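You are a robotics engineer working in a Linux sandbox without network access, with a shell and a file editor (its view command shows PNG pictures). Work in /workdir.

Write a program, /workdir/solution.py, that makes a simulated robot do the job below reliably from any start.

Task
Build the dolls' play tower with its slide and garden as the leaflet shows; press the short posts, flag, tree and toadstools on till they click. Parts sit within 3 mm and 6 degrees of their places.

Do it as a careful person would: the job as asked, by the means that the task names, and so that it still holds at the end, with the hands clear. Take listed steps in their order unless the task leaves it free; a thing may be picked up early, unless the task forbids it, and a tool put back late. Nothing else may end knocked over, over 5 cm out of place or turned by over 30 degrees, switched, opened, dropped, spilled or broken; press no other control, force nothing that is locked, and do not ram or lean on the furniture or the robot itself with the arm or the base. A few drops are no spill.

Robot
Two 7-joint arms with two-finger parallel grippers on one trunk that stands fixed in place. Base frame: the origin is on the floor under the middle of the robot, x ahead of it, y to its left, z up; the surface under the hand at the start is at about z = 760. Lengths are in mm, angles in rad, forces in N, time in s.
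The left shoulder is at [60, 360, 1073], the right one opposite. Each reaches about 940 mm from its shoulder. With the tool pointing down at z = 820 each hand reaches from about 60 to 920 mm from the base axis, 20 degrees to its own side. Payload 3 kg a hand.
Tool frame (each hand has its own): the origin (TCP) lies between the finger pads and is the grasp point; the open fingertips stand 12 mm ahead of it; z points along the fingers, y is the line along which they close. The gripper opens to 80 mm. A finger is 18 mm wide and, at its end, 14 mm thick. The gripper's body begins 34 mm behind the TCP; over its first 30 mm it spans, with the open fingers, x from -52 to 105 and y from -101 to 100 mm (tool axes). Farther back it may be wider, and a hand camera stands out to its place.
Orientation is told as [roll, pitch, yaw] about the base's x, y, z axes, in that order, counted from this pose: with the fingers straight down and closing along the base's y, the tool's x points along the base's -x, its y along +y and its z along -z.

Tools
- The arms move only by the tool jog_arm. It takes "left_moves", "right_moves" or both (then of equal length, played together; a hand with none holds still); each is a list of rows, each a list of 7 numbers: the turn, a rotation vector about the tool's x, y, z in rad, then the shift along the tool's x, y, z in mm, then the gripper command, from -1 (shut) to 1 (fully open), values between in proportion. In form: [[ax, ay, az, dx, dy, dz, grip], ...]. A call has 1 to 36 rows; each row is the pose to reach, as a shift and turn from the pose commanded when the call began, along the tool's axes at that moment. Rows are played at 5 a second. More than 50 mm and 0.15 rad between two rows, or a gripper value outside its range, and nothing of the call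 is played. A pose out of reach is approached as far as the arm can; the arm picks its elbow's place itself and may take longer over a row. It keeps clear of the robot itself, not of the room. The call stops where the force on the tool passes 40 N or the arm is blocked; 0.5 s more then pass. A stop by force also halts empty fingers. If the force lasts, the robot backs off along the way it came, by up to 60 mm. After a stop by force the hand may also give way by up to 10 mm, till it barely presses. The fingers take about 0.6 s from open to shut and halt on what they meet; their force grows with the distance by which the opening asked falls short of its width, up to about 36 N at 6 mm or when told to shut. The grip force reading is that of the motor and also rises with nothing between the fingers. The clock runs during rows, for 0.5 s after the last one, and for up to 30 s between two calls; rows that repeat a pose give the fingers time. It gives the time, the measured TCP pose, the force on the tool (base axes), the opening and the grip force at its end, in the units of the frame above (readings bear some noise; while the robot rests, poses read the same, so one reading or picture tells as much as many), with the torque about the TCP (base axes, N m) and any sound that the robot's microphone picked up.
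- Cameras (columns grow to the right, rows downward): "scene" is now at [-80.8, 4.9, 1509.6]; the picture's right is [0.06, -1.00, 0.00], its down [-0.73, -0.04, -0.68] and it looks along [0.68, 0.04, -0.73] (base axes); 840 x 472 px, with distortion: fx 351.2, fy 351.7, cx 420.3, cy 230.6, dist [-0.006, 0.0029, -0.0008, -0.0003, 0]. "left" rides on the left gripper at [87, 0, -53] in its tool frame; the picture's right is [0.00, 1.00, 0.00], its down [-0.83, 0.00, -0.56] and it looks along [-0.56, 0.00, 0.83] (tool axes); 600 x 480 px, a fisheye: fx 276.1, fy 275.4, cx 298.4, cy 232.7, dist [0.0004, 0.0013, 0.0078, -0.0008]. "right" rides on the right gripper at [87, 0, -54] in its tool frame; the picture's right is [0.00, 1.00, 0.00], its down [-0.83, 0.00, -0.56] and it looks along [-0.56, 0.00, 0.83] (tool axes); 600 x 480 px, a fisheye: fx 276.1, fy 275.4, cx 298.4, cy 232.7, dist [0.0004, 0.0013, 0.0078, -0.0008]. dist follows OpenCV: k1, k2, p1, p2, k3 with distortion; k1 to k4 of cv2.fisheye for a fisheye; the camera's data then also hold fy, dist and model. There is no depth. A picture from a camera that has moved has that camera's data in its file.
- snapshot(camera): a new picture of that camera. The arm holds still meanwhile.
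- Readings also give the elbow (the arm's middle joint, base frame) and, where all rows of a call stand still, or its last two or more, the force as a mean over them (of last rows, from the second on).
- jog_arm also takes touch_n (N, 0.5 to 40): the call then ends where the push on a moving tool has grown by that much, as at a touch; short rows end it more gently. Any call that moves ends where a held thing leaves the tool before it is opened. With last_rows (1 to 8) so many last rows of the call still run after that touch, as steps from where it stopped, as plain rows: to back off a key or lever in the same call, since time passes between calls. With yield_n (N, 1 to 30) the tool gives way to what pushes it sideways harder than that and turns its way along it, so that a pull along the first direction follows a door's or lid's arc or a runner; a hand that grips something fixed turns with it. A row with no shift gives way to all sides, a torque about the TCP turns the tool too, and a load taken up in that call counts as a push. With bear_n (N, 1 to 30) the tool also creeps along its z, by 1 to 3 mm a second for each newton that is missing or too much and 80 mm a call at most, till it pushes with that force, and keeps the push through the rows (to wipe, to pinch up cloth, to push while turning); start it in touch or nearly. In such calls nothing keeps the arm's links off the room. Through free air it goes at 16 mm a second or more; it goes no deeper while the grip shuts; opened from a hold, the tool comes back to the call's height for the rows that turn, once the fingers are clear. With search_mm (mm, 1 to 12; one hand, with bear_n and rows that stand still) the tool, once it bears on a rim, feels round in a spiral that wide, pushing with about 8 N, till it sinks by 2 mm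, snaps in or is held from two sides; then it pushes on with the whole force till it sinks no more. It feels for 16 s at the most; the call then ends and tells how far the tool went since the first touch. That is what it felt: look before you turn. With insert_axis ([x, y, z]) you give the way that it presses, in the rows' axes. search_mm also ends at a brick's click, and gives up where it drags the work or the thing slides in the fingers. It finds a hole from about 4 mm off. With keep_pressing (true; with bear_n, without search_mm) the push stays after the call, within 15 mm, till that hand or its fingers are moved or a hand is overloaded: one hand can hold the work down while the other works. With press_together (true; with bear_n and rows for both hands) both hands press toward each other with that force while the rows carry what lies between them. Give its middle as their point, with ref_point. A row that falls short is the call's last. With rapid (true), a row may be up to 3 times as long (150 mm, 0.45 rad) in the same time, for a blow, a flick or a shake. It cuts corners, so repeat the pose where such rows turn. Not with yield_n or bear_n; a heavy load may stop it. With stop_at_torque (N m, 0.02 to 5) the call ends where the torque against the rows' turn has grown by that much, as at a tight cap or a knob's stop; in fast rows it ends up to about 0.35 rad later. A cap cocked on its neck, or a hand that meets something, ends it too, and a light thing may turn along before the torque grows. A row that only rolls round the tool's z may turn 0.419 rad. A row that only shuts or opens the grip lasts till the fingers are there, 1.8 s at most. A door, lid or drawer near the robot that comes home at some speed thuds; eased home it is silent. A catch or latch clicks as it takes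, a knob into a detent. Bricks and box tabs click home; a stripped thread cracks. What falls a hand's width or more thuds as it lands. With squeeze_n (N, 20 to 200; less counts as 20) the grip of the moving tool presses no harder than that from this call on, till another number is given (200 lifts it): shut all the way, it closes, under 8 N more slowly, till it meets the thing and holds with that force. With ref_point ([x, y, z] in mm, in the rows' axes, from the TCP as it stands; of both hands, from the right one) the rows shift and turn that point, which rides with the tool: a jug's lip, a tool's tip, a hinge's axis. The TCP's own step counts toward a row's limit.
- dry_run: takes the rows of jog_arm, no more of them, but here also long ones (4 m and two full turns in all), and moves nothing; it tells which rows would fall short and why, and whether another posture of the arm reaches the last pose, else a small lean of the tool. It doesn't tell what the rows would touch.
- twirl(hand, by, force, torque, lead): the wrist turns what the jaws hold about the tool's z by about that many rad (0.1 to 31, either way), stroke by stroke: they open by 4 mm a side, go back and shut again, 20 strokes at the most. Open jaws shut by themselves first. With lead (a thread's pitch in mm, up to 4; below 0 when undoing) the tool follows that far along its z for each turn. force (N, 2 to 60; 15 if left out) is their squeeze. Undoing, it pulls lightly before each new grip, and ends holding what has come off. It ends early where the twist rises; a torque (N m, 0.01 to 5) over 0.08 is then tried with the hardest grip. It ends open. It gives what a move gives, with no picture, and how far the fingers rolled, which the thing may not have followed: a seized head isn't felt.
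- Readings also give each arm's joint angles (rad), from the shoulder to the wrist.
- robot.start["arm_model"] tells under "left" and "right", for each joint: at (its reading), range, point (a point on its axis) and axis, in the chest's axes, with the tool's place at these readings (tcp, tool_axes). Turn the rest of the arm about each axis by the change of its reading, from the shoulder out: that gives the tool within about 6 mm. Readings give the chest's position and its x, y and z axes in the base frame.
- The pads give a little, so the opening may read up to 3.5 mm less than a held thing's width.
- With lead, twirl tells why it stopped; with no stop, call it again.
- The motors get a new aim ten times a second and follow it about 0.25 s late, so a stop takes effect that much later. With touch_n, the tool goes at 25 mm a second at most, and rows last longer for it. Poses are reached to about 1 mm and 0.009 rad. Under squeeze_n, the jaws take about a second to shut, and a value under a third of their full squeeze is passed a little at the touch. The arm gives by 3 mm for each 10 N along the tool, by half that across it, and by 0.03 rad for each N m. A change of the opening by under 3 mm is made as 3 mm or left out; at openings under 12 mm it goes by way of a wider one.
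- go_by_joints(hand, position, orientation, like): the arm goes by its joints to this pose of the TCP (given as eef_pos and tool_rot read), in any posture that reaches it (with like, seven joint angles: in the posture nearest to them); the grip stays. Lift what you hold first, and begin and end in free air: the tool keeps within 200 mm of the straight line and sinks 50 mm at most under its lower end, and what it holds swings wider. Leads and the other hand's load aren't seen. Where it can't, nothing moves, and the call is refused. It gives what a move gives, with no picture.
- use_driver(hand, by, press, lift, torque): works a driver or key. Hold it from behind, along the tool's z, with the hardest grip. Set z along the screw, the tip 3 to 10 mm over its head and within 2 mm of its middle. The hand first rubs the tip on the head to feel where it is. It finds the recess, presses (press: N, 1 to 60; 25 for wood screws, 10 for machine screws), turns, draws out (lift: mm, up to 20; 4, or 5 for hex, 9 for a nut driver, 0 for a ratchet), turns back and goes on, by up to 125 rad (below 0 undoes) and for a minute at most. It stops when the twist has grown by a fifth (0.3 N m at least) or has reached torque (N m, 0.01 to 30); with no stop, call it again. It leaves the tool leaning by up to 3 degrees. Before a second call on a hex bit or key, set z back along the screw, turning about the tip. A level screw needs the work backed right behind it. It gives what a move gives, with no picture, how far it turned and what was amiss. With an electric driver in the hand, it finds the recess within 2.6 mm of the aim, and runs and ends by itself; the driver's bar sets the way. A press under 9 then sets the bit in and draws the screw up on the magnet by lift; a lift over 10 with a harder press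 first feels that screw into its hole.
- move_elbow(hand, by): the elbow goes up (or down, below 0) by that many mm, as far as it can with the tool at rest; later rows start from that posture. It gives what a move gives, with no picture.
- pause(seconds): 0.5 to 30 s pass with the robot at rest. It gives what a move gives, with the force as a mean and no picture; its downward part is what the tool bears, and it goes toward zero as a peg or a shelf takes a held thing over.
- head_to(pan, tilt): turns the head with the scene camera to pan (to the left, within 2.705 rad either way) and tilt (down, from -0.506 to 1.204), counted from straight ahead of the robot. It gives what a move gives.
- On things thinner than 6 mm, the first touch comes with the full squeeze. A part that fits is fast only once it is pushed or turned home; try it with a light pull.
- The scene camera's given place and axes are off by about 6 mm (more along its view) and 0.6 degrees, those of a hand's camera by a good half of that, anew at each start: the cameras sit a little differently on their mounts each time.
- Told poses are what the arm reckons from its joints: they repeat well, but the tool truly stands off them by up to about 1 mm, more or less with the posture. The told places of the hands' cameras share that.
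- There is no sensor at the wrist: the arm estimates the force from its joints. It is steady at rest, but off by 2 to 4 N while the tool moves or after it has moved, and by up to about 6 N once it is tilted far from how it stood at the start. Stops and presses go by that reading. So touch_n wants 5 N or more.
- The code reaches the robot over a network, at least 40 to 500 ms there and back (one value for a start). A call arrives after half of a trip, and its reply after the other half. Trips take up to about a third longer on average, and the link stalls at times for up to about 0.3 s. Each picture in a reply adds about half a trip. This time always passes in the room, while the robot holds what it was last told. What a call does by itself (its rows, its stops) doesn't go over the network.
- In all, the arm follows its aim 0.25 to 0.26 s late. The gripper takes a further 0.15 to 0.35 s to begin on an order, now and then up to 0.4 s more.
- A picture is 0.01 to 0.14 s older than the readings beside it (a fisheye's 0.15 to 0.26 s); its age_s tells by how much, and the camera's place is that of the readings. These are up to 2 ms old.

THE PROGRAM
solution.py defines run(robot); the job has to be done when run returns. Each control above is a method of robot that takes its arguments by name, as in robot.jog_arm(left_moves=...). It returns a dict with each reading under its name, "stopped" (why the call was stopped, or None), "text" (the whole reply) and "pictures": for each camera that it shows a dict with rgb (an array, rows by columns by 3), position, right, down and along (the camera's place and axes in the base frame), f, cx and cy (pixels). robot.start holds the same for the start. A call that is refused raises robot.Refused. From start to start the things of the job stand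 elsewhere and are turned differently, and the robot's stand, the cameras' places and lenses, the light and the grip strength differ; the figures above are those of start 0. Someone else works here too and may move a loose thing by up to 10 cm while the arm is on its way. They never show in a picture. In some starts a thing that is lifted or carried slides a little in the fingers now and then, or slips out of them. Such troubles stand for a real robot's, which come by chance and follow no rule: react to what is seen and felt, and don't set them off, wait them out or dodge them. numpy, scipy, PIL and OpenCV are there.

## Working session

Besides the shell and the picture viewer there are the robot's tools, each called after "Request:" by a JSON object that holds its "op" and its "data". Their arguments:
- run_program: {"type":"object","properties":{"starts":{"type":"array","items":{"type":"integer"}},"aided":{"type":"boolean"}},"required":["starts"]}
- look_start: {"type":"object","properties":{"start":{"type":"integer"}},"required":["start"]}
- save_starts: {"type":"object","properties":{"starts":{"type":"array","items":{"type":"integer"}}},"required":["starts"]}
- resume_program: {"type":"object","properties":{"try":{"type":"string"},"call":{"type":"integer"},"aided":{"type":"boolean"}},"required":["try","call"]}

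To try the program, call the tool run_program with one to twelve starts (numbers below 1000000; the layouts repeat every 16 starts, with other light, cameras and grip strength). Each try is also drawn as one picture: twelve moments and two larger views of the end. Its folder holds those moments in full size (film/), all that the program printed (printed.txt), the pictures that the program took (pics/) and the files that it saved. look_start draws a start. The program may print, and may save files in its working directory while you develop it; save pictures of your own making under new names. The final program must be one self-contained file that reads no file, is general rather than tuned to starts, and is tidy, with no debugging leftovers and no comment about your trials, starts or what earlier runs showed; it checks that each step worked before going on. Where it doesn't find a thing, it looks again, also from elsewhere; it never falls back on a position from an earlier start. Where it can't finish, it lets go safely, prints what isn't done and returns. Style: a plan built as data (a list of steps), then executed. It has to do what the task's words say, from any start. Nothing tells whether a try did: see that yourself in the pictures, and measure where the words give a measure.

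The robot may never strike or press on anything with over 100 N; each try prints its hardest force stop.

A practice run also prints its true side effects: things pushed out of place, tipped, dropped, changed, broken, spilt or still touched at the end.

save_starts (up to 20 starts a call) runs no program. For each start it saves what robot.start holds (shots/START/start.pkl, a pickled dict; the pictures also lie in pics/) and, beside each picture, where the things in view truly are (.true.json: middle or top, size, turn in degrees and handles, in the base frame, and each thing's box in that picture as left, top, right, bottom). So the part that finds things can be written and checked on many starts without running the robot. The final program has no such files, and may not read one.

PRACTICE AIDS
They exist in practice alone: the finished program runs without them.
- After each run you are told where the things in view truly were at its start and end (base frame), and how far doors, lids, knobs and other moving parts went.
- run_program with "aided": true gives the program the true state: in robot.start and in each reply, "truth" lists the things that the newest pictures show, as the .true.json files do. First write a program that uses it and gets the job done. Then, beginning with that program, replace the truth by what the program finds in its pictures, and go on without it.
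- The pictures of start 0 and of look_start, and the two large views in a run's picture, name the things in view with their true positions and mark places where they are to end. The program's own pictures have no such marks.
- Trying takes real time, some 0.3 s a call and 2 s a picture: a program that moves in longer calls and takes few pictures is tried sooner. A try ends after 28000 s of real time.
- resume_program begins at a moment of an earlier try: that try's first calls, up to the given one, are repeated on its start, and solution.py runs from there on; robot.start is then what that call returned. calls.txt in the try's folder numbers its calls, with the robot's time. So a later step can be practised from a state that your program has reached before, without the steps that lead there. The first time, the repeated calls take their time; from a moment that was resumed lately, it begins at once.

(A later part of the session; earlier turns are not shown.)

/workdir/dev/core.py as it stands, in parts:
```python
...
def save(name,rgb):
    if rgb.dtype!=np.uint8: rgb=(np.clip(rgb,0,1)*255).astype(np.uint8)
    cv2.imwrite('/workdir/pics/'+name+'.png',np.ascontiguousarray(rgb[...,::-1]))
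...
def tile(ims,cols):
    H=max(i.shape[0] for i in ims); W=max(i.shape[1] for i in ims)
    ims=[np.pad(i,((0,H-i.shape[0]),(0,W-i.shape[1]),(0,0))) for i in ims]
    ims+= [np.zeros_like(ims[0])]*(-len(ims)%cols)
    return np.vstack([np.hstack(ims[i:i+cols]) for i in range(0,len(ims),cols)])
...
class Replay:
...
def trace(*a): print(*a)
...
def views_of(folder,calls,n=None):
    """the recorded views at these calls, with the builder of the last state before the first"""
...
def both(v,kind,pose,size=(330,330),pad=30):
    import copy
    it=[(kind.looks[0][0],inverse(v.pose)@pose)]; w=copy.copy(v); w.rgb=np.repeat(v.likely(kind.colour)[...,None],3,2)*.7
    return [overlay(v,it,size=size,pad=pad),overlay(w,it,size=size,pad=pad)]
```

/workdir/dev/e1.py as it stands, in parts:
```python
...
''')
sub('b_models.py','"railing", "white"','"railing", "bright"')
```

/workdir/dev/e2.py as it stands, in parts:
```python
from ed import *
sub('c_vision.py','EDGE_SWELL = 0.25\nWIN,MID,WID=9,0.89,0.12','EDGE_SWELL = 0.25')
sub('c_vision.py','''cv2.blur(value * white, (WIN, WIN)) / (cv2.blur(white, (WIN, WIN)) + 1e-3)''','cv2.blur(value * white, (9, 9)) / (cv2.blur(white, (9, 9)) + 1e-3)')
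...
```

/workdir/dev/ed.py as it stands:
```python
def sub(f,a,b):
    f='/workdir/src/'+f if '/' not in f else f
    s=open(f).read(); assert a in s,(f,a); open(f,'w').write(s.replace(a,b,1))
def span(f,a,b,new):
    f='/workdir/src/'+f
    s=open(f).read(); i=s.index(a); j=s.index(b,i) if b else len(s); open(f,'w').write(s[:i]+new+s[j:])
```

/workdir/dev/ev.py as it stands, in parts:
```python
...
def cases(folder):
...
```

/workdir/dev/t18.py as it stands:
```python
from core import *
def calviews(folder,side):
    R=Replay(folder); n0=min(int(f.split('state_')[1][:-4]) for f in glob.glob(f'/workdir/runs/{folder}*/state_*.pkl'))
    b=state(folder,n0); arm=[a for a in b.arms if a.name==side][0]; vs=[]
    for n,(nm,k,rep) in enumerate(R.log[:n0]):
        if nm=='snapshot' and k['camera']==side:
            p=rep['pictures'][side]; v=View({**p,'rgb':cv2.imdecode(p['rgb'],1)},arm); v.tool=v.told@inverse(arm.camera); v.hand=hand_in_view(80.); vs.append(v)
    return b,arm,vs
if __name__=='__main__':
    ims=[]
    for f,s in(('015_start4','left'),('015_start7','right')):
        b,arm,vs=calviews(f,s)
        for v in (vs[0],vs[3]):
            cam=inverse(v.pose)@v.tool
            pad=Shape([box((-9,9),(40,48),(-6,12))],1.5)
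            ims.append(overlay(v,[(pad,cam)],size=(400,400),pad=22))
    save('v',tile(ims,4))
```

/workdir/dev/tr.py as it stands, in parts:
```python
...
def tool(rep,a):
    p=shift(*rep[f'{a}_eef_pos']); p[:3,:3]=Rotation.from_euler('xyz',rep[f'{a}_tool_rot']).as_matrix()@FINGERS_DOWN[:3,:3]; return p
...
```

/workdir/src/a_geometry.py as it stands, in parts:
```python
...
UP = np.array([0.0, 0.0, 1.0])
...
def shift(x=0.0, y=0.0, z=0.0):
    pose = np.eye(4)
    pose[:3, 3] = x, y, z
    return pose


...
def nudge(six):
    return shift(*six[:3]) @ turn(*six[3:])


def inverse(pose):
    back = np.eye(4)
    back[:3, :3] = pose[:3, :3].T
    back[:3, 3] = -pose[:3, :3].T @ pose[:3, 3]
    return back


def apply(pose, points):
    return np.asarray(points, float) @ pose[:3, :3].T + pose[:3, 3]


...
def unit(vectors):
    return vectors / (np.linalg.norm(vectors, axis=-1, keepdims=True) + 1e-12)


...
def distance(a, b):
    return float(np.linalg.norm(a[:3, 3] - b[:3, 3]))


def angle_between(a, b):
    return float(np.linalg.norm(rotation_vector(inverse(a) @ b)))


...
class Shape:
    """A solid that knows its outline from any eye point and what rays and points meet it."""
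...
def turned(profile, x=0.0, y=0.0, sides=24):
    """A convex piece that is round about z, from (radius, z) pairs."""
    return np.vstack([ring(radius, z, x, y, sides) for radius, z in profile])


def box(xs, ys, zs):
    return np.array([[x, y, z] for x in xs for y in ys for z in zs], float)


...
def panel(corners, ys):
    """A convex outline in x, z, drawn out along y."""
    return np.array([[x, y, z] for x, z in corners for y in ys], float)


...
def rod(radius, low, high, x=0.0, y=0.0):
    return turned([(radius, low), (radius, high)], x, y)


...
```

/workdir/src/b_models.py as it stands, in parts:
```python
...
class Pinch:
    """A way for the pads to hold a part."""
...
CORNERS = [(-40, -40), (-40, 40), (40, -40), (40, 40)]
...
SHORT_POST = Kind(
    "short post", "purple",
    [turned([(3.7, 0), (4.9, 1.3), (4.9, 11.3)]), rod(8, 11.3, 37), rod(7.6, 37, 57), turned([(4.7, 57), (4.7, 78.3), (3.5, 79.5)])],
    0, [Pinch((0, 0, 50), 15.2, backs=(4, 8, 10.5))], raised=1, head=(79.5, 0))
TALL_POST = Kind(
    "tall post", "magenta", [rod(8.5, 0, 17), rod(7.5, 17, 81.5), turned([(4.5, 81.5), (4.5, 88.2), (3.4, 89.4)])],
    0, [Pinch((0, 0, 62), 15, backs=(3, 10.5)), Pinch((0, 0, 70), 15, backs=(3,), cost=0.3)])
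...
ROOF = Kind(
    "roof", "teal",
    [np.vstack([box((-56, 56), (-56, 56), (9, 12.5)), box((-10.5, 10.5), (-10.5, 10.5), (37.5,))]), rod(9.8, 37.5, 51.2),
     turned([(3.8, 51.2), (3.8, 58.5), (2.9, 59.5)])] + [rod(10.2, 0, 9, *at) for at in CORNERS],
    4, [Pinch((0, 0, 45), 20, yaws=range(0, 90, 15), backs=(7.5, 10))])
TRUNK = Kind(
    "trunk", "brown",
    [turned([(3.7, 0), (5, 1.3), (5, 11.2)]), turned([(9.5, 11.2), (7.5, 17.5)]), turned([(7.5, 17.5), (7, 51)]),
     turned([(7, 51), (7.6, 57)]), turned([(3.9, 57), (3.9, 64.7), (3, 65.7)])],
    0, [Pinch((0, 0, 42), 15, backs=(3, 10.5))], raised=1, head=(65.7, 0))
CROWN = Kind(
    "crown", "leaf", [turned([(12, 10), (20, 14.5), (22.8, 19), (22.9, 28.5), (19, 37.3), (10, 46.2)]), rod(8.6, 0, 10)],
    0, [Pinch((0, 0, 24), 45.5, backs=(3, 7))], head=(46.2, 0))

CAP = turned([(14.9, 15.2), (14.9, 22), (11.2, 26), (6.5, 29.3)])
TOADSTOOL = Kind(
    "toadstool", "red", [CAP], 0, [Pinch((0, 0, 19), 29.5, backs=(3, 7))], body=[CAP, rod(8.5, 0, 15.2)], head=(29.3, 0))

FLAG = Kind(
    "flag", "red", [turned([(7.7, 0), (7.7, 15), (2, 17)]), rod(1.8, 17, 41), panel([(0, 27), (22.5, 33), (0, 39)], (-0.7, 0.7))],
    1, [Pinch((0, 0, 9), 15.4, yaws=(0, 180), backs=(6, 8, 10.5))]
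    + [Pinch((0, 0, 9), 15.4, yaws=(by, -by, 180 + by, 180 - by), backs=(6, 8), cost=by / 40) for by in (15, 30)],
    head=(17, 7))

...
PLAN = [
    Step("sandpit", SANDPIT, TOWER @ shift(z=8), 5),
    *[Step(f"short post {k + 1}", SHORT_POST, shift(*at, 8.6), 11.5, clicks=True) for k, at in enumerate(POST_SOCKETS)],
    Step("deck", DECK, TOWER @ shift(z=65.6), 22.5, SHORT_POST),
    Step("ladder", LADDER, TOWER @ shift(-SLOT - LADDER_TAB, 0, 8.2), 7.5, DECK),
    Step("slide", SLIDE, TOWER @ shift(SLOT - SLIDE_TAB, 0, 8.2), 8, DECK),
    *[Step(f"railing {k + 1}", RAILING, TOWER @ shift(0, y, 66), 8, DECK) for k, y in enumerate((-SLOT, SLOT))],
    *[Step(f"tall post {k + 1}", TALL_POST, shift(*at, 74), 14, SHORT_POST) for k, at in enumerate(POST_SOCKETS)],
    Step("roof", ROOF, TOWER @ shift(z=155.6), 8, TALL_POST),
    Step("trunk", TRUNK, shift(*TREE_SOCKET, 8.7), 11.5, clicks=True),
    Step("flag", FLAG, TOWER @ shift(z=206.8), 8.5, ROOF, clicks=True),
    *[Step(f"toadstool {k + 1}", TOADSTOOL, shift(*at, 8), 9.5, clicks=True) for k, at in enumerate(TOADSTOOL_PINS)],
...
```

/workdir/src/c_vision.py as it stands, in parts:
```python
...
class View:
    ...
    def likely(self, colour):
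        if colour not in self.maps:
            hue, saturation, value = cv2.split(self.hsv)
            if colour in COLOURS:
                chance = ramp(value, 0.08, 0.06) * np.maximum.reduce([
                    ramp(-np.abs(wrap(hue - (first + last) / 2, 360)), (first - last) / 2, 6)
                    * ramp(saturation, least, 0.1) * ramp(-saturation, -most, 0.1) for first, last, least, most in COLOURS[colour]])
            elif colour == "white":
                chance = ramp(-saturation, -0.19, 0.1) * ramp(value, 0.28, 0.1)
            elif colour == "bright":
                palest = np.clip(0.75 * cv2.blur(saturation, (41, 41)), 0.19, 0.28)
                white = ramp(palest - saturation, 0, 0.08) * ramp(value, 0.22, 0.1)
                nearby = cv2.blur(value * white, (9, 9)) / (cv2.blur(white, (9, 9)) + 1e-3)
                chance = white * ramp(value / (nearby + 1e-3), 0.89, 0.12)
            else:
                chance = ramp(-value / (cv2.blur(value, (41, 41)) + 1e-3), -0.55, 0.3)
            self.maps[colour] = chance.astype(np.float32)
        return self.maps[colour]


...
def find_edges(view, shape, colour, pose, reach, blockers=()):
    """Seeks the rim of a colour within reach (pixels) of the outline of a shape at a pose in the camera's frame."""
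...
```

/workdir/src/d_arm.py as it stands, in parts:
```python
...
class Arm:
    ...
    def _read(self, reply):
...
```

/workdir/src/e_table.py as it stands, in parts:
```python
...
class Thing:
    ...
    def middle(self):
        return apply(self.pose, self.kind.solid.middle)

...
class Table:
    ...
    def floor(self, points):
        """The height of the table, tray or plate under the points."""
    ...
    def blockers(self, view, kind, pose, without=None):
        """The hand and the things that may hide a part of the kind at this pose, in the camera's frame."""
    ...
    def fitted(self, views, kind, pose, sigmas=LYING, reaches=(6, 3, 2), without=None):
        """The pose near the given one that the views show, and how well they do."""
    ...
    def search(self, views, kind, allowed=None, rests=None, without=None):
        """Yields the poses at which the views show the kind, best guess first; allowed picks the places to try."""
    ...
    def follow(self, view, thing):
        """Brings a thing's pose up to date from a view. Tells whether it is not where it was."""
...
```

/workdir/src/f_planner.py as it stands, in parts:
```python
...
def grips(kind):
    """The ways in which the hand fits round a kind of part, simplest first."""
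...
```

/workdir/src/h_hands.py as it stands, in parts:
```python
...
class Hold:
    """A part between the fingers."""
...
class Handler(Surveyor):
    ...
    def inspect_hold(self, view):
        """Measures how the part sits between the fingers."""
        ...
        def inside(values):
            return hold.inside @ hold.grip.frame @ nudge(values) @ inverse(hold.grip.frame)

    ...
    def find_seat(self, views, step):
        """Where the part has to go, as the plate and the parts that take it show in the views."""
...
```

View /workdir/pics/v.png

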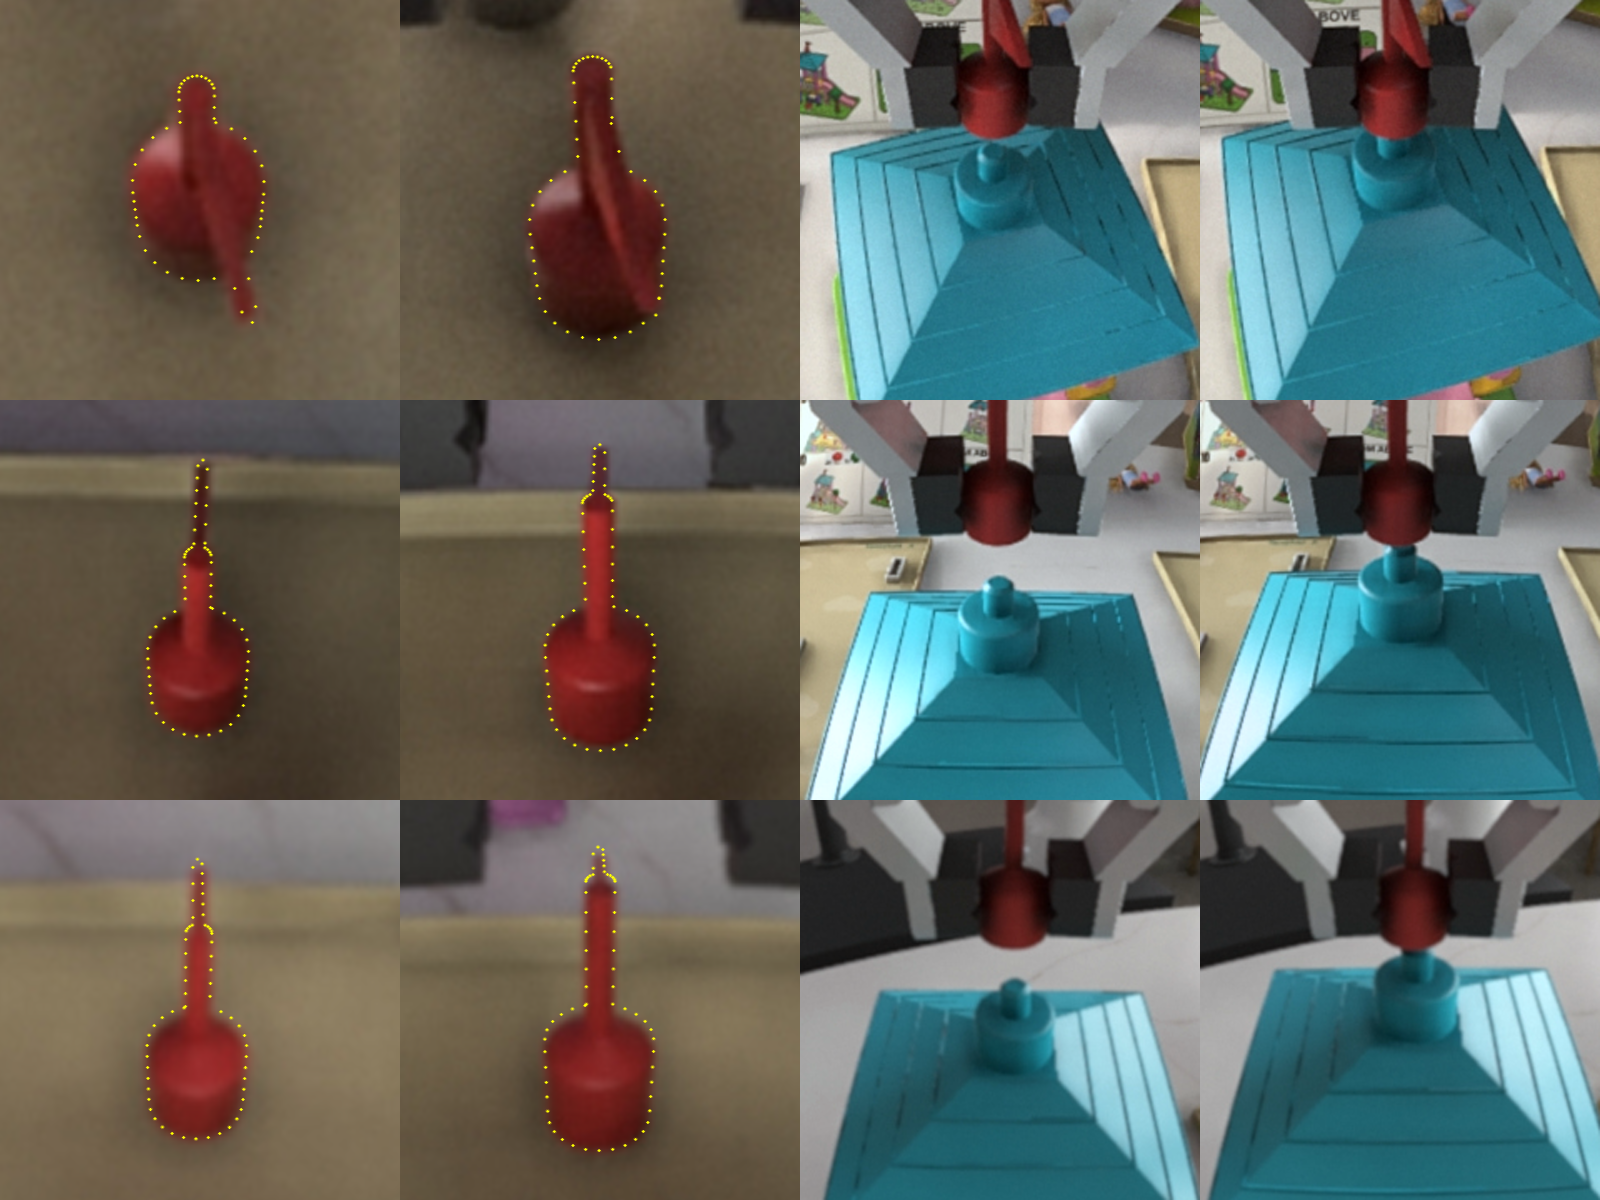

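```bash
cd /workdir/dev; cat > dset.py <<'E'
from core import *
import re
def dataset(folders,kind):
    """(table, part, pose, views) of parts in the trays, and seated"""
    out=[]
    for f in folders:
        ns=sorted(int(x.split('state_')[1][:-4]) for x in glob.glob(f'/workdir/runs/{f}*/state_*.pkl'))
        R=Replay(f); snaps=[i+1 for i,(nm,k,r) in enumerate(R.log) if nm=='snapshot']
        b,sv=views_of(f,[c for c in snaps if c<=ns[0]])
        tr=open(f'/workdir/runs/{f}/trace.txt').read().split('\n')
        cur=None
        for l in tr:
            m=re.match(r'\[(\d+)\] == ',l)
            if m: cur=l[m.end():].startswith(kind.name)
            m=re.match(r'\[(\d+)\] part ',l)
            if m and cur:
                cur=None; c=int(m[1]); _,av=views_of(f,[s for s in snaps if s<=c][-2:],ns[0])
                tcp=(av[-1].tool@shift(z=45))[:3,3]
                p=min([p for p in b.table.parts if p.kind is kind],key=lambda p:np.linalg.norm(p.middle-tcp))
                if np.linalg.norm(p.middle-tcp)>60: continue
                near=[v for v in sv if np.linalg.norm(v.pose[:3,3]-p.middle)<330]
                pose=shift(z=b.table.height+4+kind.raised-p.pose[2,3])@p.pose
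                pose,r=b.table.fitted(near+av,kind,pose,(4,4,.01,.003,.003,.1),(6,3,2),p)
                if r.share>0.4:
                    for v in near+av: v.likely(kind.colour); v.maps={kind.colour:v.maps[kind.colour]}
                    out.append([b.table,p,pose,near+av])
    return out
def shapefit(data,kind,make,p0,sig):
    from scipy.optimize import least_squares
    p=np.array(p0,float); p0=p.copy()
    for it in range(4):
        pieces=make(p); shape=Shape(pieces); obs=[]
        hulls=[ConvexHull(q).equations for q in pieces]
        for i,(table,part,pose,views) in enumerate(data):
            for v in views:
                cam=inverse(v.pose)@pose; e=find_edges(v,shape,kind.colour,cam,3,table.blockers(v,kind,pose,part))
                if not len(e.points): continue
                which=np.argmin([np.abs((e.points@h[:,:3].T+h[:,3]).max(1)) for h in hulls],axis=0)
                obs.append((i,v,e,which,np.linalg.norm(apply(cam,e.points),axis=1)))
        n=len(p)
        def res(x):
            pcs=make(x[:n]); r=[(x[:n]-p0)/sig,x[n:n+1]/0.3]; q=x[n+1:].reshape(-1,4); r+=[q[:,2]/0.7]
            for i,v,e,which,depth in obs:
                cam=inverse(v.pose)@data[i][2]@nudge([*q[i,:3],0,0,q[i,3]]); m=np.zeros(len(which))
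                for k in np.unique(which):
                    m[which==k]=(apply(cam,pcs[k])@e.normals[which==k].T).max(0)
                m=m/depth*e.focal+x[n]
                r.append(np.sqrt(0.3*e.weights)*np.sign(m)*np.sqrt(np.log1p((m/0.6)**2))*0.6)
            return np.concatenate(r)
        s=least_squares(res,np.concatenate([p,[0],np.zeros(4*len(data))]),max_nfev=8)
        p=s.x[:n]; q=s.x[n+1:].reshape(-1,4)
        for d,qq in zip(data,q): d[2]=d[2]@nudge([qq[0],qq[1],0,0,0,qq[3]])
        print(p.round(1),'swell',s.x[n].round(2),'cost',round(s.cost,1),'z',q[:,2].round(1))
    return p
if __name__=='__main__':
    F=['015_start0','015_start4','015_start7','016_start1','016_start2','016_start5']
    if 'toad' in sys.argv:
        shapefit(dataset(F,TOADSTOOL),TOADSTOOL,lambda p:[turned([(p[0],p[1]),(p[0],p[2]),(p[3],p[4]),(p[5],p[6])])],[14.9,14,20.8,11.2,24.8,6.5,28],1.5)
    if 'flag' in sys.argv:
        shapefit(dataset(F,FLAG),FLAG,lambda p:[turned([(p[0],0),(p[0],p[1]),(2,p[2])]),rod(p[3],15,p[4]),panel([(0,p[5]),(p[6],p[7]),(0,p[8])],(-.7,.7))],[7.7,14,16,1.8,40,26,22.5,32,38],1.5)
    if 'crown' in sys.argv:
        shapefit(dataset(F,CROWN),CROWN,lambda p:[turned(p[:12].reshape(-1,2)),rod(p[12],0,10)],[12,10,20,14.5,22.8,19,22.9,28.5,19,37.3,10,46.2,8.6],1.5)
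E
time python dset.py toad flag crown
```

```text
[14.9 14.4 20.8 11.4 24.5  7.1 27.8] swell -0.32 cost 372.7 z [ 0.7  0.6  0.1 -0.  -0.9  0.4 -0.3 -0.6]
[15.  14.4 20.9 10.9 24.9  7.2 27.8] swell -0.34 cost 363.5 z [ 0.7  0.6  0.  -0.  -0.9  0.4 -0.3 -0.4]
[15.  14.4 20.9 11.1 24.8  7.2 27.8] swell -0.34 cost 365.4 z [ 0.7  0.6  0.  -0.  -0.9  0.4 -0.3 -0.4]
[14.9 14.4 21.  10.8 25.   7.1 27.8] swell -0.31 cost 365.4 z [ 0.8  0.6  0.  -0.  -0.9  0.4 -0.3 -0.4]
[ 7.6 13.6 16.   1.9 40.2 26.3 21.9 32.3 39. ] swell 0.06 cost 65.9 z [ 0.1  0.5  1.  -1.  -0. ]
[ 7.6 13.6 16.   1.8 40.2 26.2 21.8 32.3 39.5] swell 0.12 cost 65.3 z [ 0.1  0.5  1.  -1.  -0. ]
[ 7.6 13.6 16.   1.8 40.2 26.  21.8 32.3 39.8] swell 0.08 cost 65.0 z [ 0.1  0.5  1.  -1.  -0.1]
[ 7.6 13.6 16.   1.8 40.2 25.9 21.8 32.4 39.9] swell 0.08 cost 66.5 z [ 0.1  0.5  1.  -1.  -0. ]
[12.  10.  20.7 14.3 22.7 17.4 23.2 30.1 19.9 36.2 10.1 46.4  8.6] swell -0.35 cost 207.3 z [ 0.6 -0.5]
[12.  10.  20.8 14.2 22.6 16.9 23.2 30.7 19.6 36.7 10.1 46.4  8.4] swell -0.33 cost 204.7 z [ 0.6 -0.6]
[12.  10.  20.4 14.1 22.5 16.7 23.2 30.9 19.3 36.9 10.2 46.2  8.2] swell -0.26 cost 205.6 z [ 0.6 -0.6]
[12.  10.  20.4 14.1 22.6 16.7 23.2 31.2 19.5 36.9 10.2 46.6  8.3] swell -0.27 cost 208.9 z [ 0.3 -0.5]
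real	0m23.335s
user	0m25.032s
sys	0m1.542s
```

```bash
cd /workdir/dev; python - <<'E'
from ed import *
sub('b_models.py','CAP = turned([(14.9, 15.2), (14.9, 22), (11.2, 26), (6.5, 29.3)])','CAP = turned([(15, 14.3), (15, 21), (11, 25), (7.1, 27.9)])')
sub('b_models.py','[Pinch((0, 0, 19), 29.5, backs=(3, 7))], body=[CAP, rod(8.5, 0, 15.2)], head=(29.3, 0))','[Pinch((0, 0, 18), 29.5, backs=(3, 7))], body=[CAP, rod(9, 0, 14.3)], head=(27.9, 0))')
sub('b_models.py','[turned([(7.7, 0), (7.7, 15), (2, 17)]), rod(1.8, 17, 41), panel([(0, 27), (22.5, 33), (0, 39)], (-0.7, 0.7))]','[turned([(7.6, 0), (7.6, 13.7), (2, 16)]), rod(1.8, 16, 40.2), panel([(0, 26), (22, 32.5), (0, 39.5)], (-0.7, 0.7))]')
sub('b_models.py','head=(17, 7)','head=(16, 7)')
sub('b_models.py','shift(z=206.8), 8.5','shift(z=205.5), 8.5')
sub('b_models.py','shift(z=155.6), 8,','shift(z=154.6), 8,')
sub('b_models.py','shift(*at, 74), 14,','shift(*at, 73.6), 14.3,')
sub('b_models.py','shift(z=65.6), 22.5','shift(z=65.2), 22.9')
E
cat > t42.py <<'E'
from core import *
import re
ims=[]
for f in ('015_start0','015_start7','016_start5'):
    tr=open(f'/workdir/runs/{f}/trace.txt').read()
    if 'state crown' not in tr: continue
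    c=int(re.search(r'\[(\d+)\] state crown',tr)[1]); c2=int(re.search(r'\[(\d+)\] part',tr[tr.index('state crown'):])[1])
    R=Replay(f); snaps=[i+1 for i,(nm,k,r) in enumerate(R.log) if nm=='snapshot']
    b,vs=views_of(f,[s for s in snaps if c<s<=c2],c)
    p=[p for p in b.table.parts if p.kind is CROWN][0]
    pose,r=b.table.fitted(vs,CROWN,p.pose,(4,4,.01,.003,.003,.1),(6,3,2),p); print(r.share,r.filled)
    for v in vs[-2:]: ims+=both(v,CROWN,pose,size=(400,400),pad=14)
save('v',tile(ims,4))
E
python t42.py
```

```text
Traceback (most recent call last):
  File "/workdir/dev/t42.py", line 7, in <module>
    c=int(re.search(r'\[(\d+)\] state crown',tr)[1]); c2=int(re.search(r'\[(\d+)\] part',tr[tr.index('state crown'):])[1])
                                                             ~~~~~~~~~~~~~~~~~~~~~~~~~~~~~~~~~~~~~~~~~~~~~~~~~~~~~~~~~^^^
TypeError: 'NoneType' object is not subscriptable
```

View /workdir/pics/v.png

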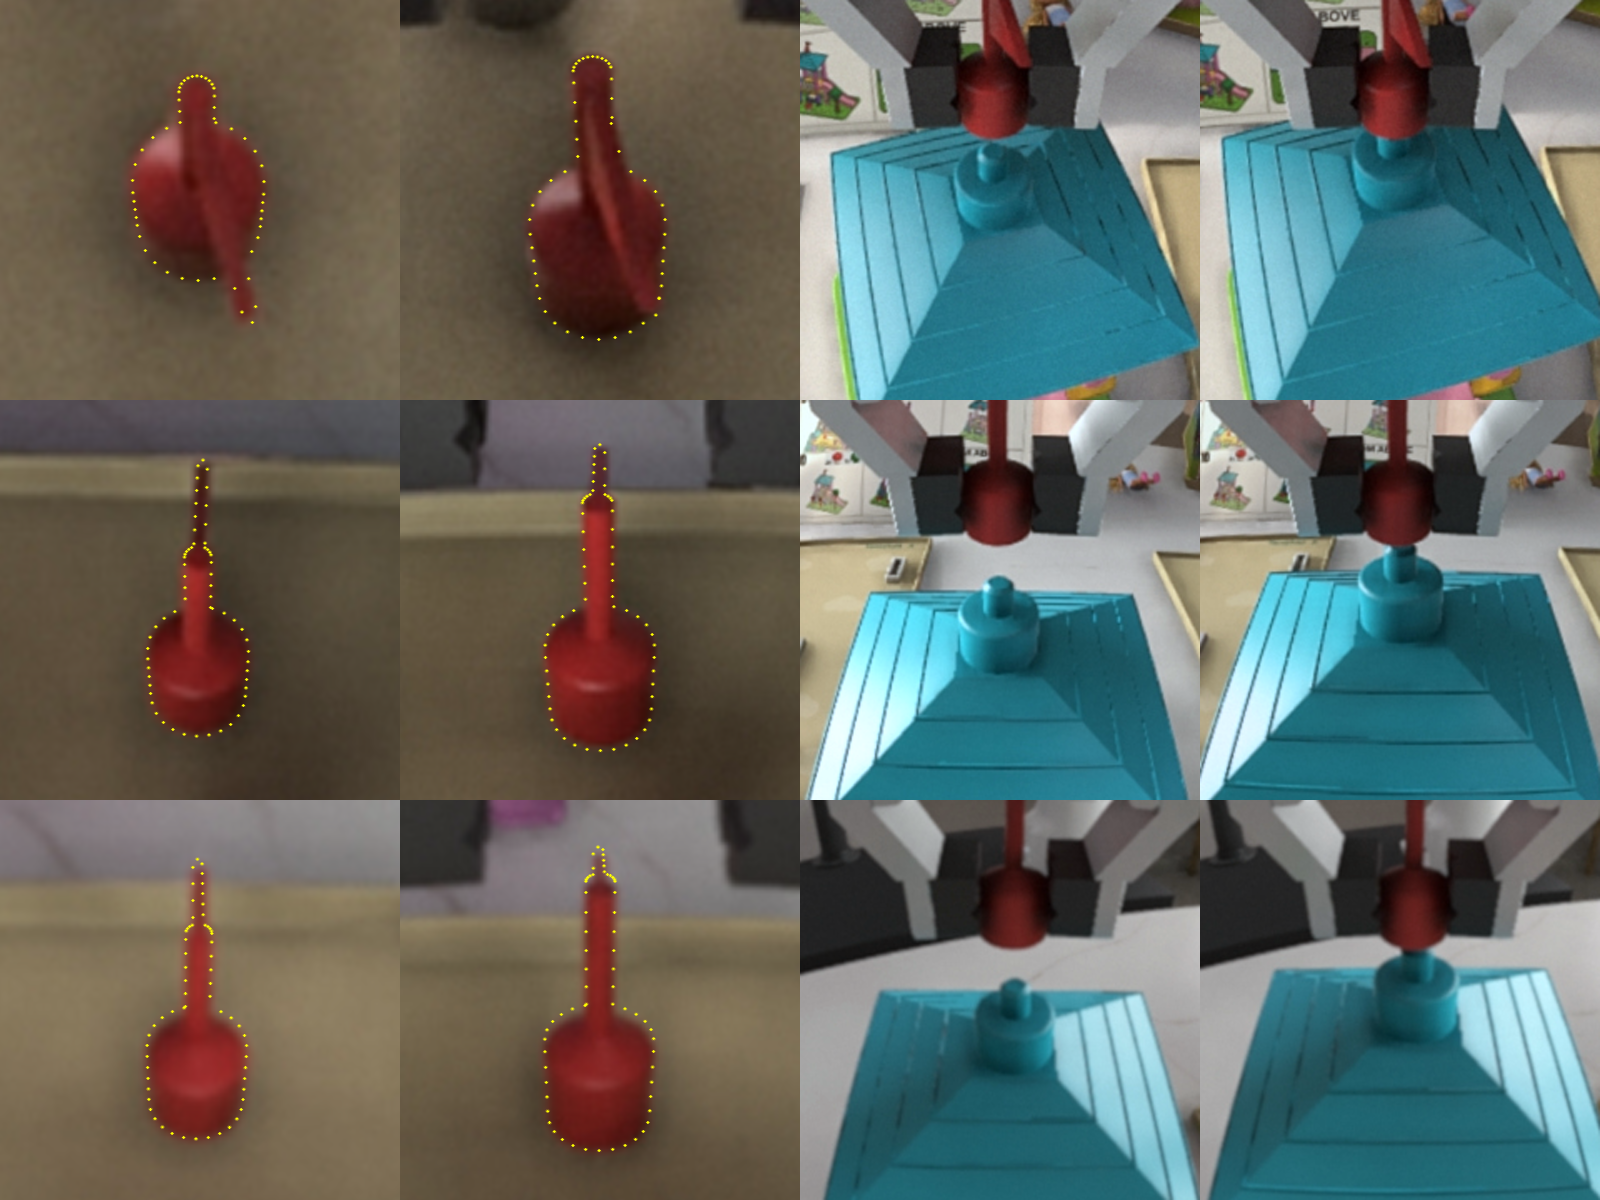

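```bash
cd /workdir/dev; grep -l "placed crown" ../runs/01*/trace.txt; for f in ../runs/015_start*/trace.txt; do echo $f; tail -2 $f | cut -c1-200; done; grep -A14 "== crown" ../runs/015_start*/trace.txt | grep -E "part|hold" | cut -c1-160
```

```text
../runs/015_start4/trace.txt
../runs/016_start5/trace.txt
../runs/015_start0/trace.txt
[383] TROUBLE no hand can bring the part to its place
[383] TROUBLE no hand can bring the part to its place
../runs/015_start4/trace.txt
[754] TROUBLE what is needed is not to be found
[754] TROUBLE what is needed is not to be found
../runs/015_start7/trace.txt
[594] TROUBLE no hand can bring the part to its place
[594] TROUBLE no hand can bring the part to its place
../runs/015_start9/trace.txt
[51] TROUBLE no hand can bring the part to its place
[51] TROUBLE no hand can bring the part to its place
../runs/015_start4/trace.txt-[607] part [-0.02 -0.07  0.04  0.    0.   -0.  ] 0.54 283
../runs/015_start4/trace.txt-[612] hold [-0.1  1.5  0.1] [-0.1 -1.9 -0. ] 0.45 159 [-0.2  1.5  0.1] [-0.2 -2.9 -0.6] 0.45 154 
../runs/015_start4/trace.txt-[614] hold [-0.1  0.1 -0. ] [-0.1 -0.  -0. ] 0.42 146 [-0.1  0.1 -0. ] [-0.3 -0.1  0.1] 0.43 149 
../runs/015_start4/trace.txt-[616] hold [ 0.1  0.1 -0. ] [-0.  -0.4  0.3] 0.45 157 [ 0.1  0.1 -0. ] [-0.2 -0.7  0.7] 0.44 155 
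```

```bash
cd /workdir/dev; sed -i "s/('015_start0','015_start7','016_start5')/('015_start4','016_start5')/" t42.py; python t42.py
```

```text
0.6908037630563153 0.8333412195110758
0.4589743023515498 0.7368412335144942
```

View /workdir/pics/v.png

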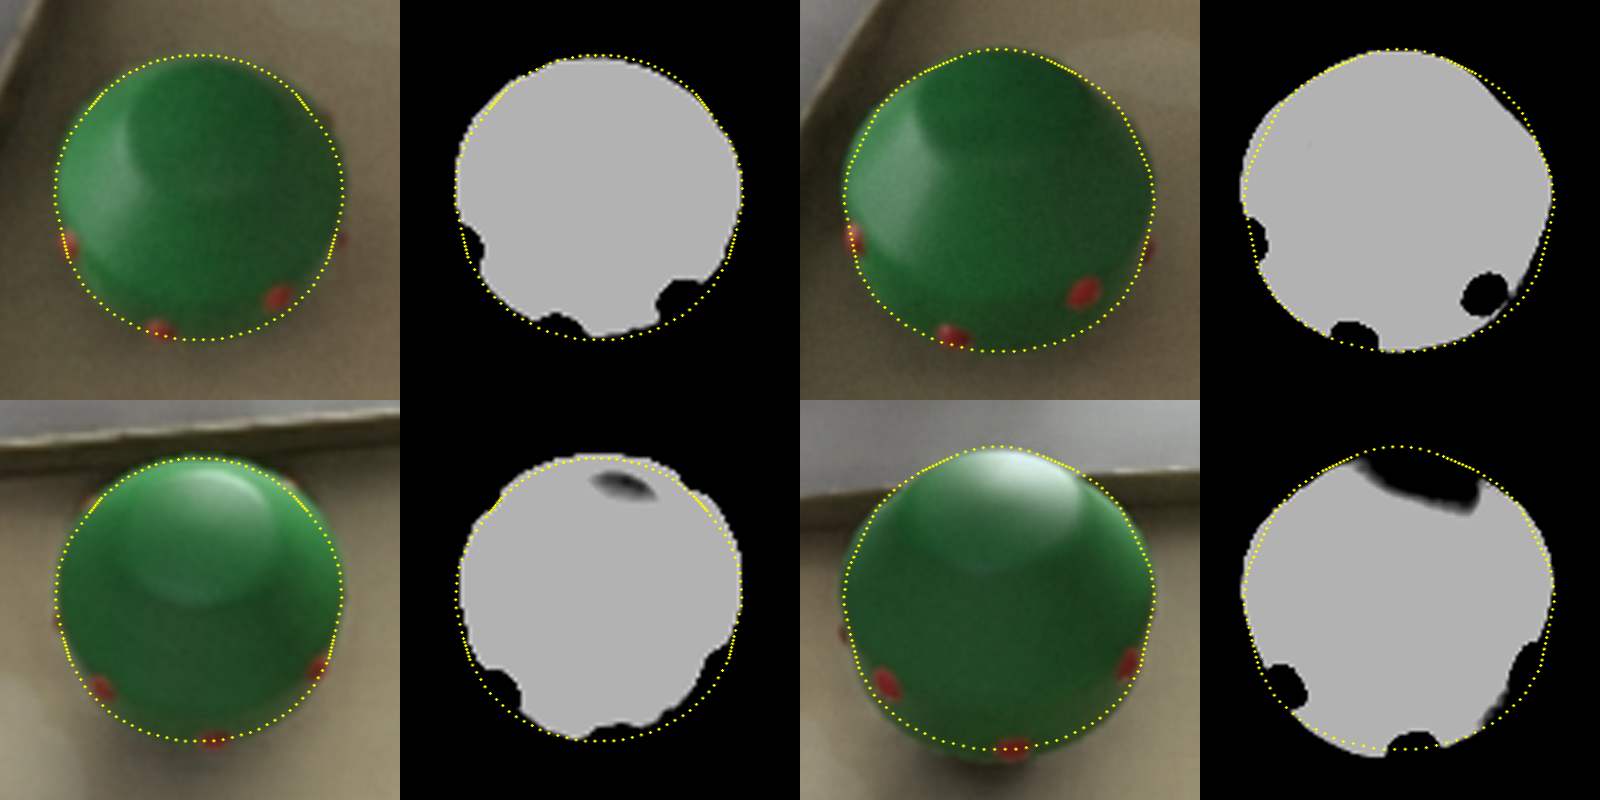

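```bash
cd /workdir/dev; python - <<'E'
from ed import *
sub('b_models.py','[turned([(12, 10), (20, 14.5), (22.8, 19), (22.9, 28.5), (19, 37.3), (10, 46.2)]), rod(8.6, 0, 10)]','[turned([(12, 10), (20, 13.8), (22.6, 17), (23.1, 30.8), (19.5, 36.9), (10.2, 46.4)]), rod(8.4, 0, 10)]')
sub('c_vision.py','''            elif colour == "white":''','''                if colour == "leaf":
                    apples = cv2.dilate(self.likely("red"), np.ones((3, 3))) * cv2.dilate(chance, np.ones((9, 9)))
                    chance = np.minimum(chance + apples, 1)
            elif colour == "white":''')
E
python t42.py; cat > t43.py <<'E'
from dset import *
F=['015_start0','015_start4','015_start7','016_start1','016_start2','016_start5']
shapefit(dataset(F,SHORT_POST),SHORT_POST,lambda p:[rod(p[0],11.3,p[1]),rod(p[2],p[1],p[3]),turned([(p[4],p[3]),(p[4],p[5]),(p[6],p[7])])],[8,37,7.6,57,4.7,78.3,3.5,79.5],1.)
shapefit(dataset(F,TALL_POST),TALL_POST,lambda p:[rod(p[0],0,p[1]),rod(p[2],p[1],p[3]),turned([(p[4],p[3]),(p[4],p[5]),(p[6],p[7])])],[8.5,17,7.5,81.5,4.5,88.2,3.4,89.4],1.)
shapefit(dataset(F,TRUNK),TRUNK,lambda p:[turned([(p[0],11.2),(p[1],17.5)]),turned([(p[1],17.5),(p[2],51)]),turned([(p[2],51),(p[3],p[4])]),turned([(p[5],p[4]),(p[5],p[6]),(3,p[7])])],[9.5,7.5,7,7.6,57,3.9,64.7,65.7],1.)
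shapefit(dataset(F,ROOF),ROOF,lambda p:[np.vstack([box((-p[0],p[0]),(-p[0],p[0]),(p[1],p[2])),box((-10.5,10.5),(-10.5,10.5),(p[3],))]),rod(p[4],p[3],p[5]),turned([(3.8,p[5]),(3.8,p[6]-1),(2.9,p[6])])]+[rod(p[7],0,p[1],*at) for at in CORNERS],[56,9,12.5,37.5,9.8,51.2,59.5,10.2],1.)
E
time python t43.py | cut -c1-170 | awk 'NR%4==0'
```

```text
0.7839680282543898 0.8709209830372191
0.6895087289815172 0.768626032628404
[ 8.5 38.6  8.2 56.1  5.1 77.4  2.7 79.8] swell -0.21 cost 1372.2 z [-1.  -0.   0.1 -0.2  0.4 -0.3 -0.4 -0.7  0.2  0.7  0.3 -0.1  0.   0.2 -0.   0.1 -0.3 -0.4 -1.3  0.7 -
[ 8.3 16.7  7.7 81.7  5.  87.2  3.3 89. ] swell -0.23 cost 1264.4 z [ 0.3  0.2 -0.5 -1.   0.   0.4  0.7  0.1  0.5 -0.  -0.4 -0.  -0.2  0.  -0.4  0.1  0.2  0.2 -0.5]
[ 9.4  7.4  7.   7.9 57.4  4.1 64.8 66.2] swell -0.19 cost 101.5 z [ 0.2  0.5  0.6 -0.1 -0.9]
[56.5  9.1 12.6 38.  10.8 50.1 59.3 10.5] swell -0.33 cost 425.2 z [ 0.   0.1 -0.6 -0.4  0.5]
real	1m59.538s
user	2m13.643s
sys	0m2.537s
```

```bash
cd /workdir/dev; cat ev.py
```

```text
# scores seat and hold estimates on recorded insertions
from core import *
import core,re
from t18 import calviews
core.trace=lambda *a:None
def mounts(folder):
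    f=f'/tmp/mounts_{folder}.pkl'
    if not os.path.exists(f):
        o={}
        for side in('left','right'):
            b,arm,vs=calviews(folder,side); b.table.parts=[]; arm.mount=np.eye(4)
            k=[i for i,v in enumerate(vs) if abs(v.tool[2,3]-1090)>3 or abs(v.tool[2,2]+1)>1e-3][0]
            b.calibrate(arm,vs[k:k+6]); o[side]=arm.mount; print(side,arm.mount[:3,3],rotation_vector(arm.mount)/DEG,b.table.plate.pose[:3,3])
        pickle.dump(o,open(f,'wb'))
    return pickle.load(open(f,'rb'))
class Done(BaseException): pass
def cases(folder):
    L=open(f'/workdir/runs/{folder}/trace.txt').read().split('\n'); out=[]; cur=None
    for l in L:
        m=re.match(r'\[(\d+)\] (\S+)(.*)',l)
        if not m: continue
        n,w=int(m[1]),m[2]
        if w=='state': cur=dict(n=n,name=m[3].strip(),ok=True,moves=0)
        elif cur is None: continue
        elif w=='==': cur['moves']+=1; cur['ok']&=cur['name'] in m[3] and 'None' not in m[3]
        elif w in('TROUBLE','locate'): cur['ok']=False
        elif w=='sunk': cur['sunk']=n; cur.setdefault('first',n)
        elif w=='placed' and cur['ok'] and 'sunk' in cur: out.append(cur); cur=None
    return out
def gather(folder,new=True):
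    """the views, hold and table just before each insertion"""
    R=Replay(folder); M=mounts(folder); out=[]
    for c in cases(folder):
        b=state(folder,c['n'],R); R.n=c['n']; got={'views':[]}
        mv=b.next_move([s for s in PLAN if s.name==c['name']][0])
        if new:
            for a in b.arms: a.mount=M[a.name]
            b.table.move_plate(b.table.plate.pose)
        _i,_l,_e,_r=Handler.insert,Arm.look,Arm.expect,Table.review
        def ins(self,*a): raise Done()
        def look(self): v=_l(self); got['views'].append(v); return v
        Handler.insert=ins; Arm.look=look; Arm.expect=lambda *a:None; Table.review=lambda *a:None
        try:
            b.pick(mv.part,mv.take); got['inside']=b.hold.inside.copy(); b.lift(); b.place(mv)
        except Done:
            arm=mv.take.arm; arm._read(R.log[c['first']-1][2]); first=arm.pose; arm._read(R.log[c['sunk']-1][2])
            yield c['name'],b,mv,got['views'][-3:],got['inside'],first,arm.pose
        except (Trouble,R.End) as e: pass
        finally: Handler.insert,Arm.look,Arm.expect,Table.review=_i,_l,_e,_r
def estimate(b,mv,views,inside):
    b.hold.inside=inside
    for k,v in enumerate(views):
        b.hold.arm.pose=v.tool; b.inspect_hold(v); seat=b.find_seat(views[max(k-1,0):k+1],mv.step)
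    return seat
if __name__=='__main__':
  for folder in sys.argv[1:]:
    for name,b,mv,views,inside,first,last in gather(folder):
        seat=estimate(b,mv,views,inside); h=b.hold
        d=(last@h.inside-seat)[:3,3]; ax=unit(last[:3,0]*[1,1,0]); ay=np.cross(UP,ax)
        print(f'{folder[4:]} {name:13s}{h.arm.name[0]} err cam-x {d@ax:5.1f} side {d@ay:5.1f} z {d[2]:5.1f} | first z {(first@h.inside-seat)[2,3]:5.1f} | hold',(inverse(h.grip.frame)@inverse(inside)@h.inside@h.grip.frame)[:3,3].round(1),(rotation_vector(inverse(inside)@h.inside)/DEG).round(0))
```

```bash
cd /workdir/dev; cat > ev2.py <<'E'
# scores seat and hold estimates on recorded insertions, without replaying the moves
from core import *
import core,re
core.trace=lambda *a:None
from ev import cases
def one(f,c,R,tr):
    st=[s for s in PLAN if s.name==c['name']][0]; kind=st.kind
    L=[(int(m[1]),m[2],m[3]) for l in tr for m in [re.match(r'\[(\d+)\] (\S+)(.*)',l)] if m and c['n']<=int(m[1])<=c['sunk']]
    pc=[n for n,w,_ in L if w=='part'][0]; hs=[n for n,w,_ in L if w=='hold']
    if len(hs)!=3: return
    snaps=[i+1 for i,(nm,k,r) in enumerate(R.log) if nm=='snapshot']
    b,vs=views_of(f,[s for s in snaps if s<=pc][-2:]+hs,c['n']); t=b.table; arm=vs[0].arm
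    tcp=(vs[1].tool@shift(z=45))[:3,3]; p=min([p for p in t.parts if p.kind is kind and not p.step],key=lambda p:np.linalg.norm(p.middle-tcp))
    if abs(p.pose[2,3]-t.floor(p.middle[None])[0]-kind.raised)<2: p.pose[2,3]=t.floor(p.middle[None])[0]+kind.raised
    for v in vs[:2]: t.follow(v,p)
    p.pose,r=t.fitted(vs[:2],kind,p.pose,(3,3,.6,.003,.003,.1),(6,3,2),p)
    shut=next(i for i in range(pc,hs[0]) if R.log[i][0]=='jog_arm' and R.log[i][1][arm.name+'_moves'][0][6]==-1)
    arm._read(R.log[shut][2])
    g,al=min(((g,al) for g in grips(kind) for al in kind.turns if g.cost<12),key=lambda x:distance(p.pose@x[1]@x[0].tool,arm.pose)+100*angle_between(p.pose@x[1]@x[0].tool,arm.pose))
    p.pose=p.pose@al
    x,_,z=apply(inverse(arm.pose)@p.pose,g.pinch.point)-apply(inverse(g.tool),g.pinch.point)
    h=b.hold=Hold(arm,p,g,shift(x,0,z)@inverse(g.tool)); inside=h.inside.copy(); views=vs[2:]
    for k,v in enumerate(views):
        arm.pose=v.tool; b.inspect_hold(v); seat=b.find_seat(views[max(k-1,0):k+1],st)
    arm._read(R.log[c['sunk']-1][2]); last=arm.pose
    d=(last@h.inside-seat)[:3,3]; d0=(last@inside-seat)[:3,3]; ax=unit(last[:3,0]*[1,1,0]); ay=np.cross(UP,ax)
    return kind.name,f,[d@ax,d@ay,d[2],d0@ax,d0@ay]
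if __name__=='__main__':
    F=[a for a in sys.argv[1:] if a[0]=='0'] or ['015_start0','015_start4','015_start7','016_start1','016_start2','016_start3','016_start5']; K=[a for a in sys.argv[1:] if a[0]!='0']; res={}
    for f in F:
        R=Replay(f); tr=open(f'/workdir/runs/{f}/trace.txt').read().split('\n')
        for c in cases(f):
            if K and not any(c['name'].startswith(k) for k in K): continue
            try: o=one(f,c,R,tr)
            except Trouble as e: print(f,c['name'],e); continue
            if o: res.setdefault(o[0],[]).append(o[2])
    for k,v in res.items():
        v=np.array(v); print(f'{k:11s} mean',v.mean(0).round(1),'sd',v.std(0).round(1),'camx',v[:,0].round(1),'side',v[:,1].round(1) if len(v)<10 else '')
E
time python ev2.py
python - <<'E'
from ed import *
sub('b_models.py','rod(8, 11.3, 37), rod(7.6, 37, 57), turned([(4.7, 57), (4.7, 78.3), (3.5, 79.5)])','rod(8.4, 11.3, 38.3), rod(8.1, 38.3, 56.4), turned([(5, 56.4), (5, 77.7), (3.2, 79.5)])')
sub('b_models.py','[rod(8.5, 0, 17), rod(7.5, 17, 81.5), turned([(4.5, 81.5), (4.5, 88.2), (3.4, 89.4)])]','[rod(8.4, 0, 17), rod(7.8, 17, 81.5), turned([(5, 81.5), (5, 87.4), (3.4, 89.1)])]')
sub('b_models.py','box((-56, 56), (-56, 56), (9, 12.5)), box((-10.5, 10.5), (-10.5, 10.5), (37.5,))]), rod(9.8, 37.5, 51.2),\n     turned([(3.8, 51.2),','box((-56.3, 56.3), (-56.3, 56.3), (9, 12.5)), box((-10.5, 10.5), (-10.5, 10.5), (38,))]), rod(10.7, 38, 50.5),\n     turned([(3.8, 50.5),')
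E
python ev2.py short tall roof flag
```

```text
short post  mean [ 0.4 -0.   1.6  2.5  0. ] sd [0.9 0.5 0.6 1.  0.7] camx [ 1.  -0.5  1.7  1.8 -0.6  2.  -0.6  0.7  0.2 -0.5  0.1  0.5  0.5  0.8 -1.3  0.7  0.2 -0.  -0.   2.2  0.3  0.9] side 
ladder      mean [ 3.1  0.   1.2 -0.   1.2] sd [2.4 0.2 0.5 0.8 1.1] camx [0.9 6.4 2.1] side [-0.2  0.3  0. ]
railing     mean [-0.6 -0.1  1.  -1.3 -0.3] sd [3.3 0.5 1.7 2.9 0.4] camx [ -0.7   2.    1.4 -10.6   2.   -0.2  -0.5   0.6  -1.1   0.1   0.4] side 
deck        mean [-0.1 -0.3  0.3 -0.8 -0.7] sd [0.3 0.3 0.6 1.  0.6] camx [ 0.   0.5  0.  -0.2 -0.2 -0.5] side [-0.4 -0.6  0.1  0.2 -0.5 -0.7]
slide       mean [ 0.7  0.1  1.  -0.3  0.9] sd [1.2 0.6 1.2 1.3 0.9] camx [ 2.8 -0.1  0.3 -0.3] side [-0.4  0.8 -0.6  0.6]
tall post   mean [-0.1  0.  -0.1 -0.1 -0. ] sd [0.6 0.4 0.4 1.  0.8] camx [-0.6  0.7  0.5 -1.  -0.2 -0.4 -0.   0.4 -0.8  1.1 -0.   0.1  0.6  0.  -0.7 -0.1 -0.8 -0.7  1.1  0.1 -0.9 -0.5  0.1 -0.9] side 
roof        mean [-0.5  0.2  0.5 -0.4  0. ] sd [0.5 0.5 0.6 0.8 0.9] camx [-1.4 -0.  -0.3 -0.8 -0.6 -0.2] side [ 0.3 -0.9  0.6 -0.1  0.7  0.2]
trunk       mean [ 0.9 -0.3  1.6  0.7  0. ] sd [0.7 0.6 0.8 1.4 0.9] camx [ 1.9  1.2  1.3 -0.4  0.7  0.7] side [-0.4 -0.9 -0.3  0.6 -1.1  0.1]
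toadstool   mean [ 1.1 -0.3  1.2  1.1 -0.5] sd [0.9 1.  0.3 0.8 1.5] camx [0.1 0.9 0.8 2.6] side [ 0.4  0.3  0.2 -2. ]
crown       mean [-0.3  0.2 -0.   0.5  1. ] sd [0.7 0.6 0.1 0.7 1.4] camx [-1.   0.4] side [ 0.8 -0.3]
flag        mean [ 0.7 -0.3  2.   1.5 -0.4] sd [0.1 0.  1.3 0.7 0.1] camx [0.8 0.6 0.6] side [-0.3 -0.3 -0.4]
short post  mean [ 0.7 -0.   1.4  1.   0. ] sd [1.  0.5 0.4 0.8 0.7] camx [ 1.4 -0.5  2.1  1.7 -0.   1.7 -1.5  1.2  0.6  0.3  1.4  0.9  0.7  1.6 -1.4  0.7  0.5  0.2  0.6  2.7  0.6  0.9] side 
tall post   mean [ 0.5 -0.1 -0.1  0.  -0.2] sd [0.6 0.4 0.3 1.  0.8] camx [ 0.   1.1  1.2  0.   0.3 -0.   0.9  1.  -0.6  1.5  0.8  0.3  1.2  0.3 -0.1  0.8 -0.1  0.2  1.7  0.4 -0.2  0.3  0.3 -0.1] side 
roof        mean [-0.9  0.1  0.3 -0.8 -0.1] sd [0.6 0.4 0.6 0.7 0.9] camx [-1.9 -0.2 -0.8 -1.2 -1.1 -0.3] side [ 0.1 -0.8  0.3 -0.   0.5  0.2]
flag        mean [ 1.  -0.3  2.4  1.9 -0.3] sd [0.1 0.1 1.3 0.7 0.1] camx [1.  1.  0.9] side [-0.3 -0.4 -0.2]
real	1m32.986s
user	1m33.835s
sys	0m2.076s
```

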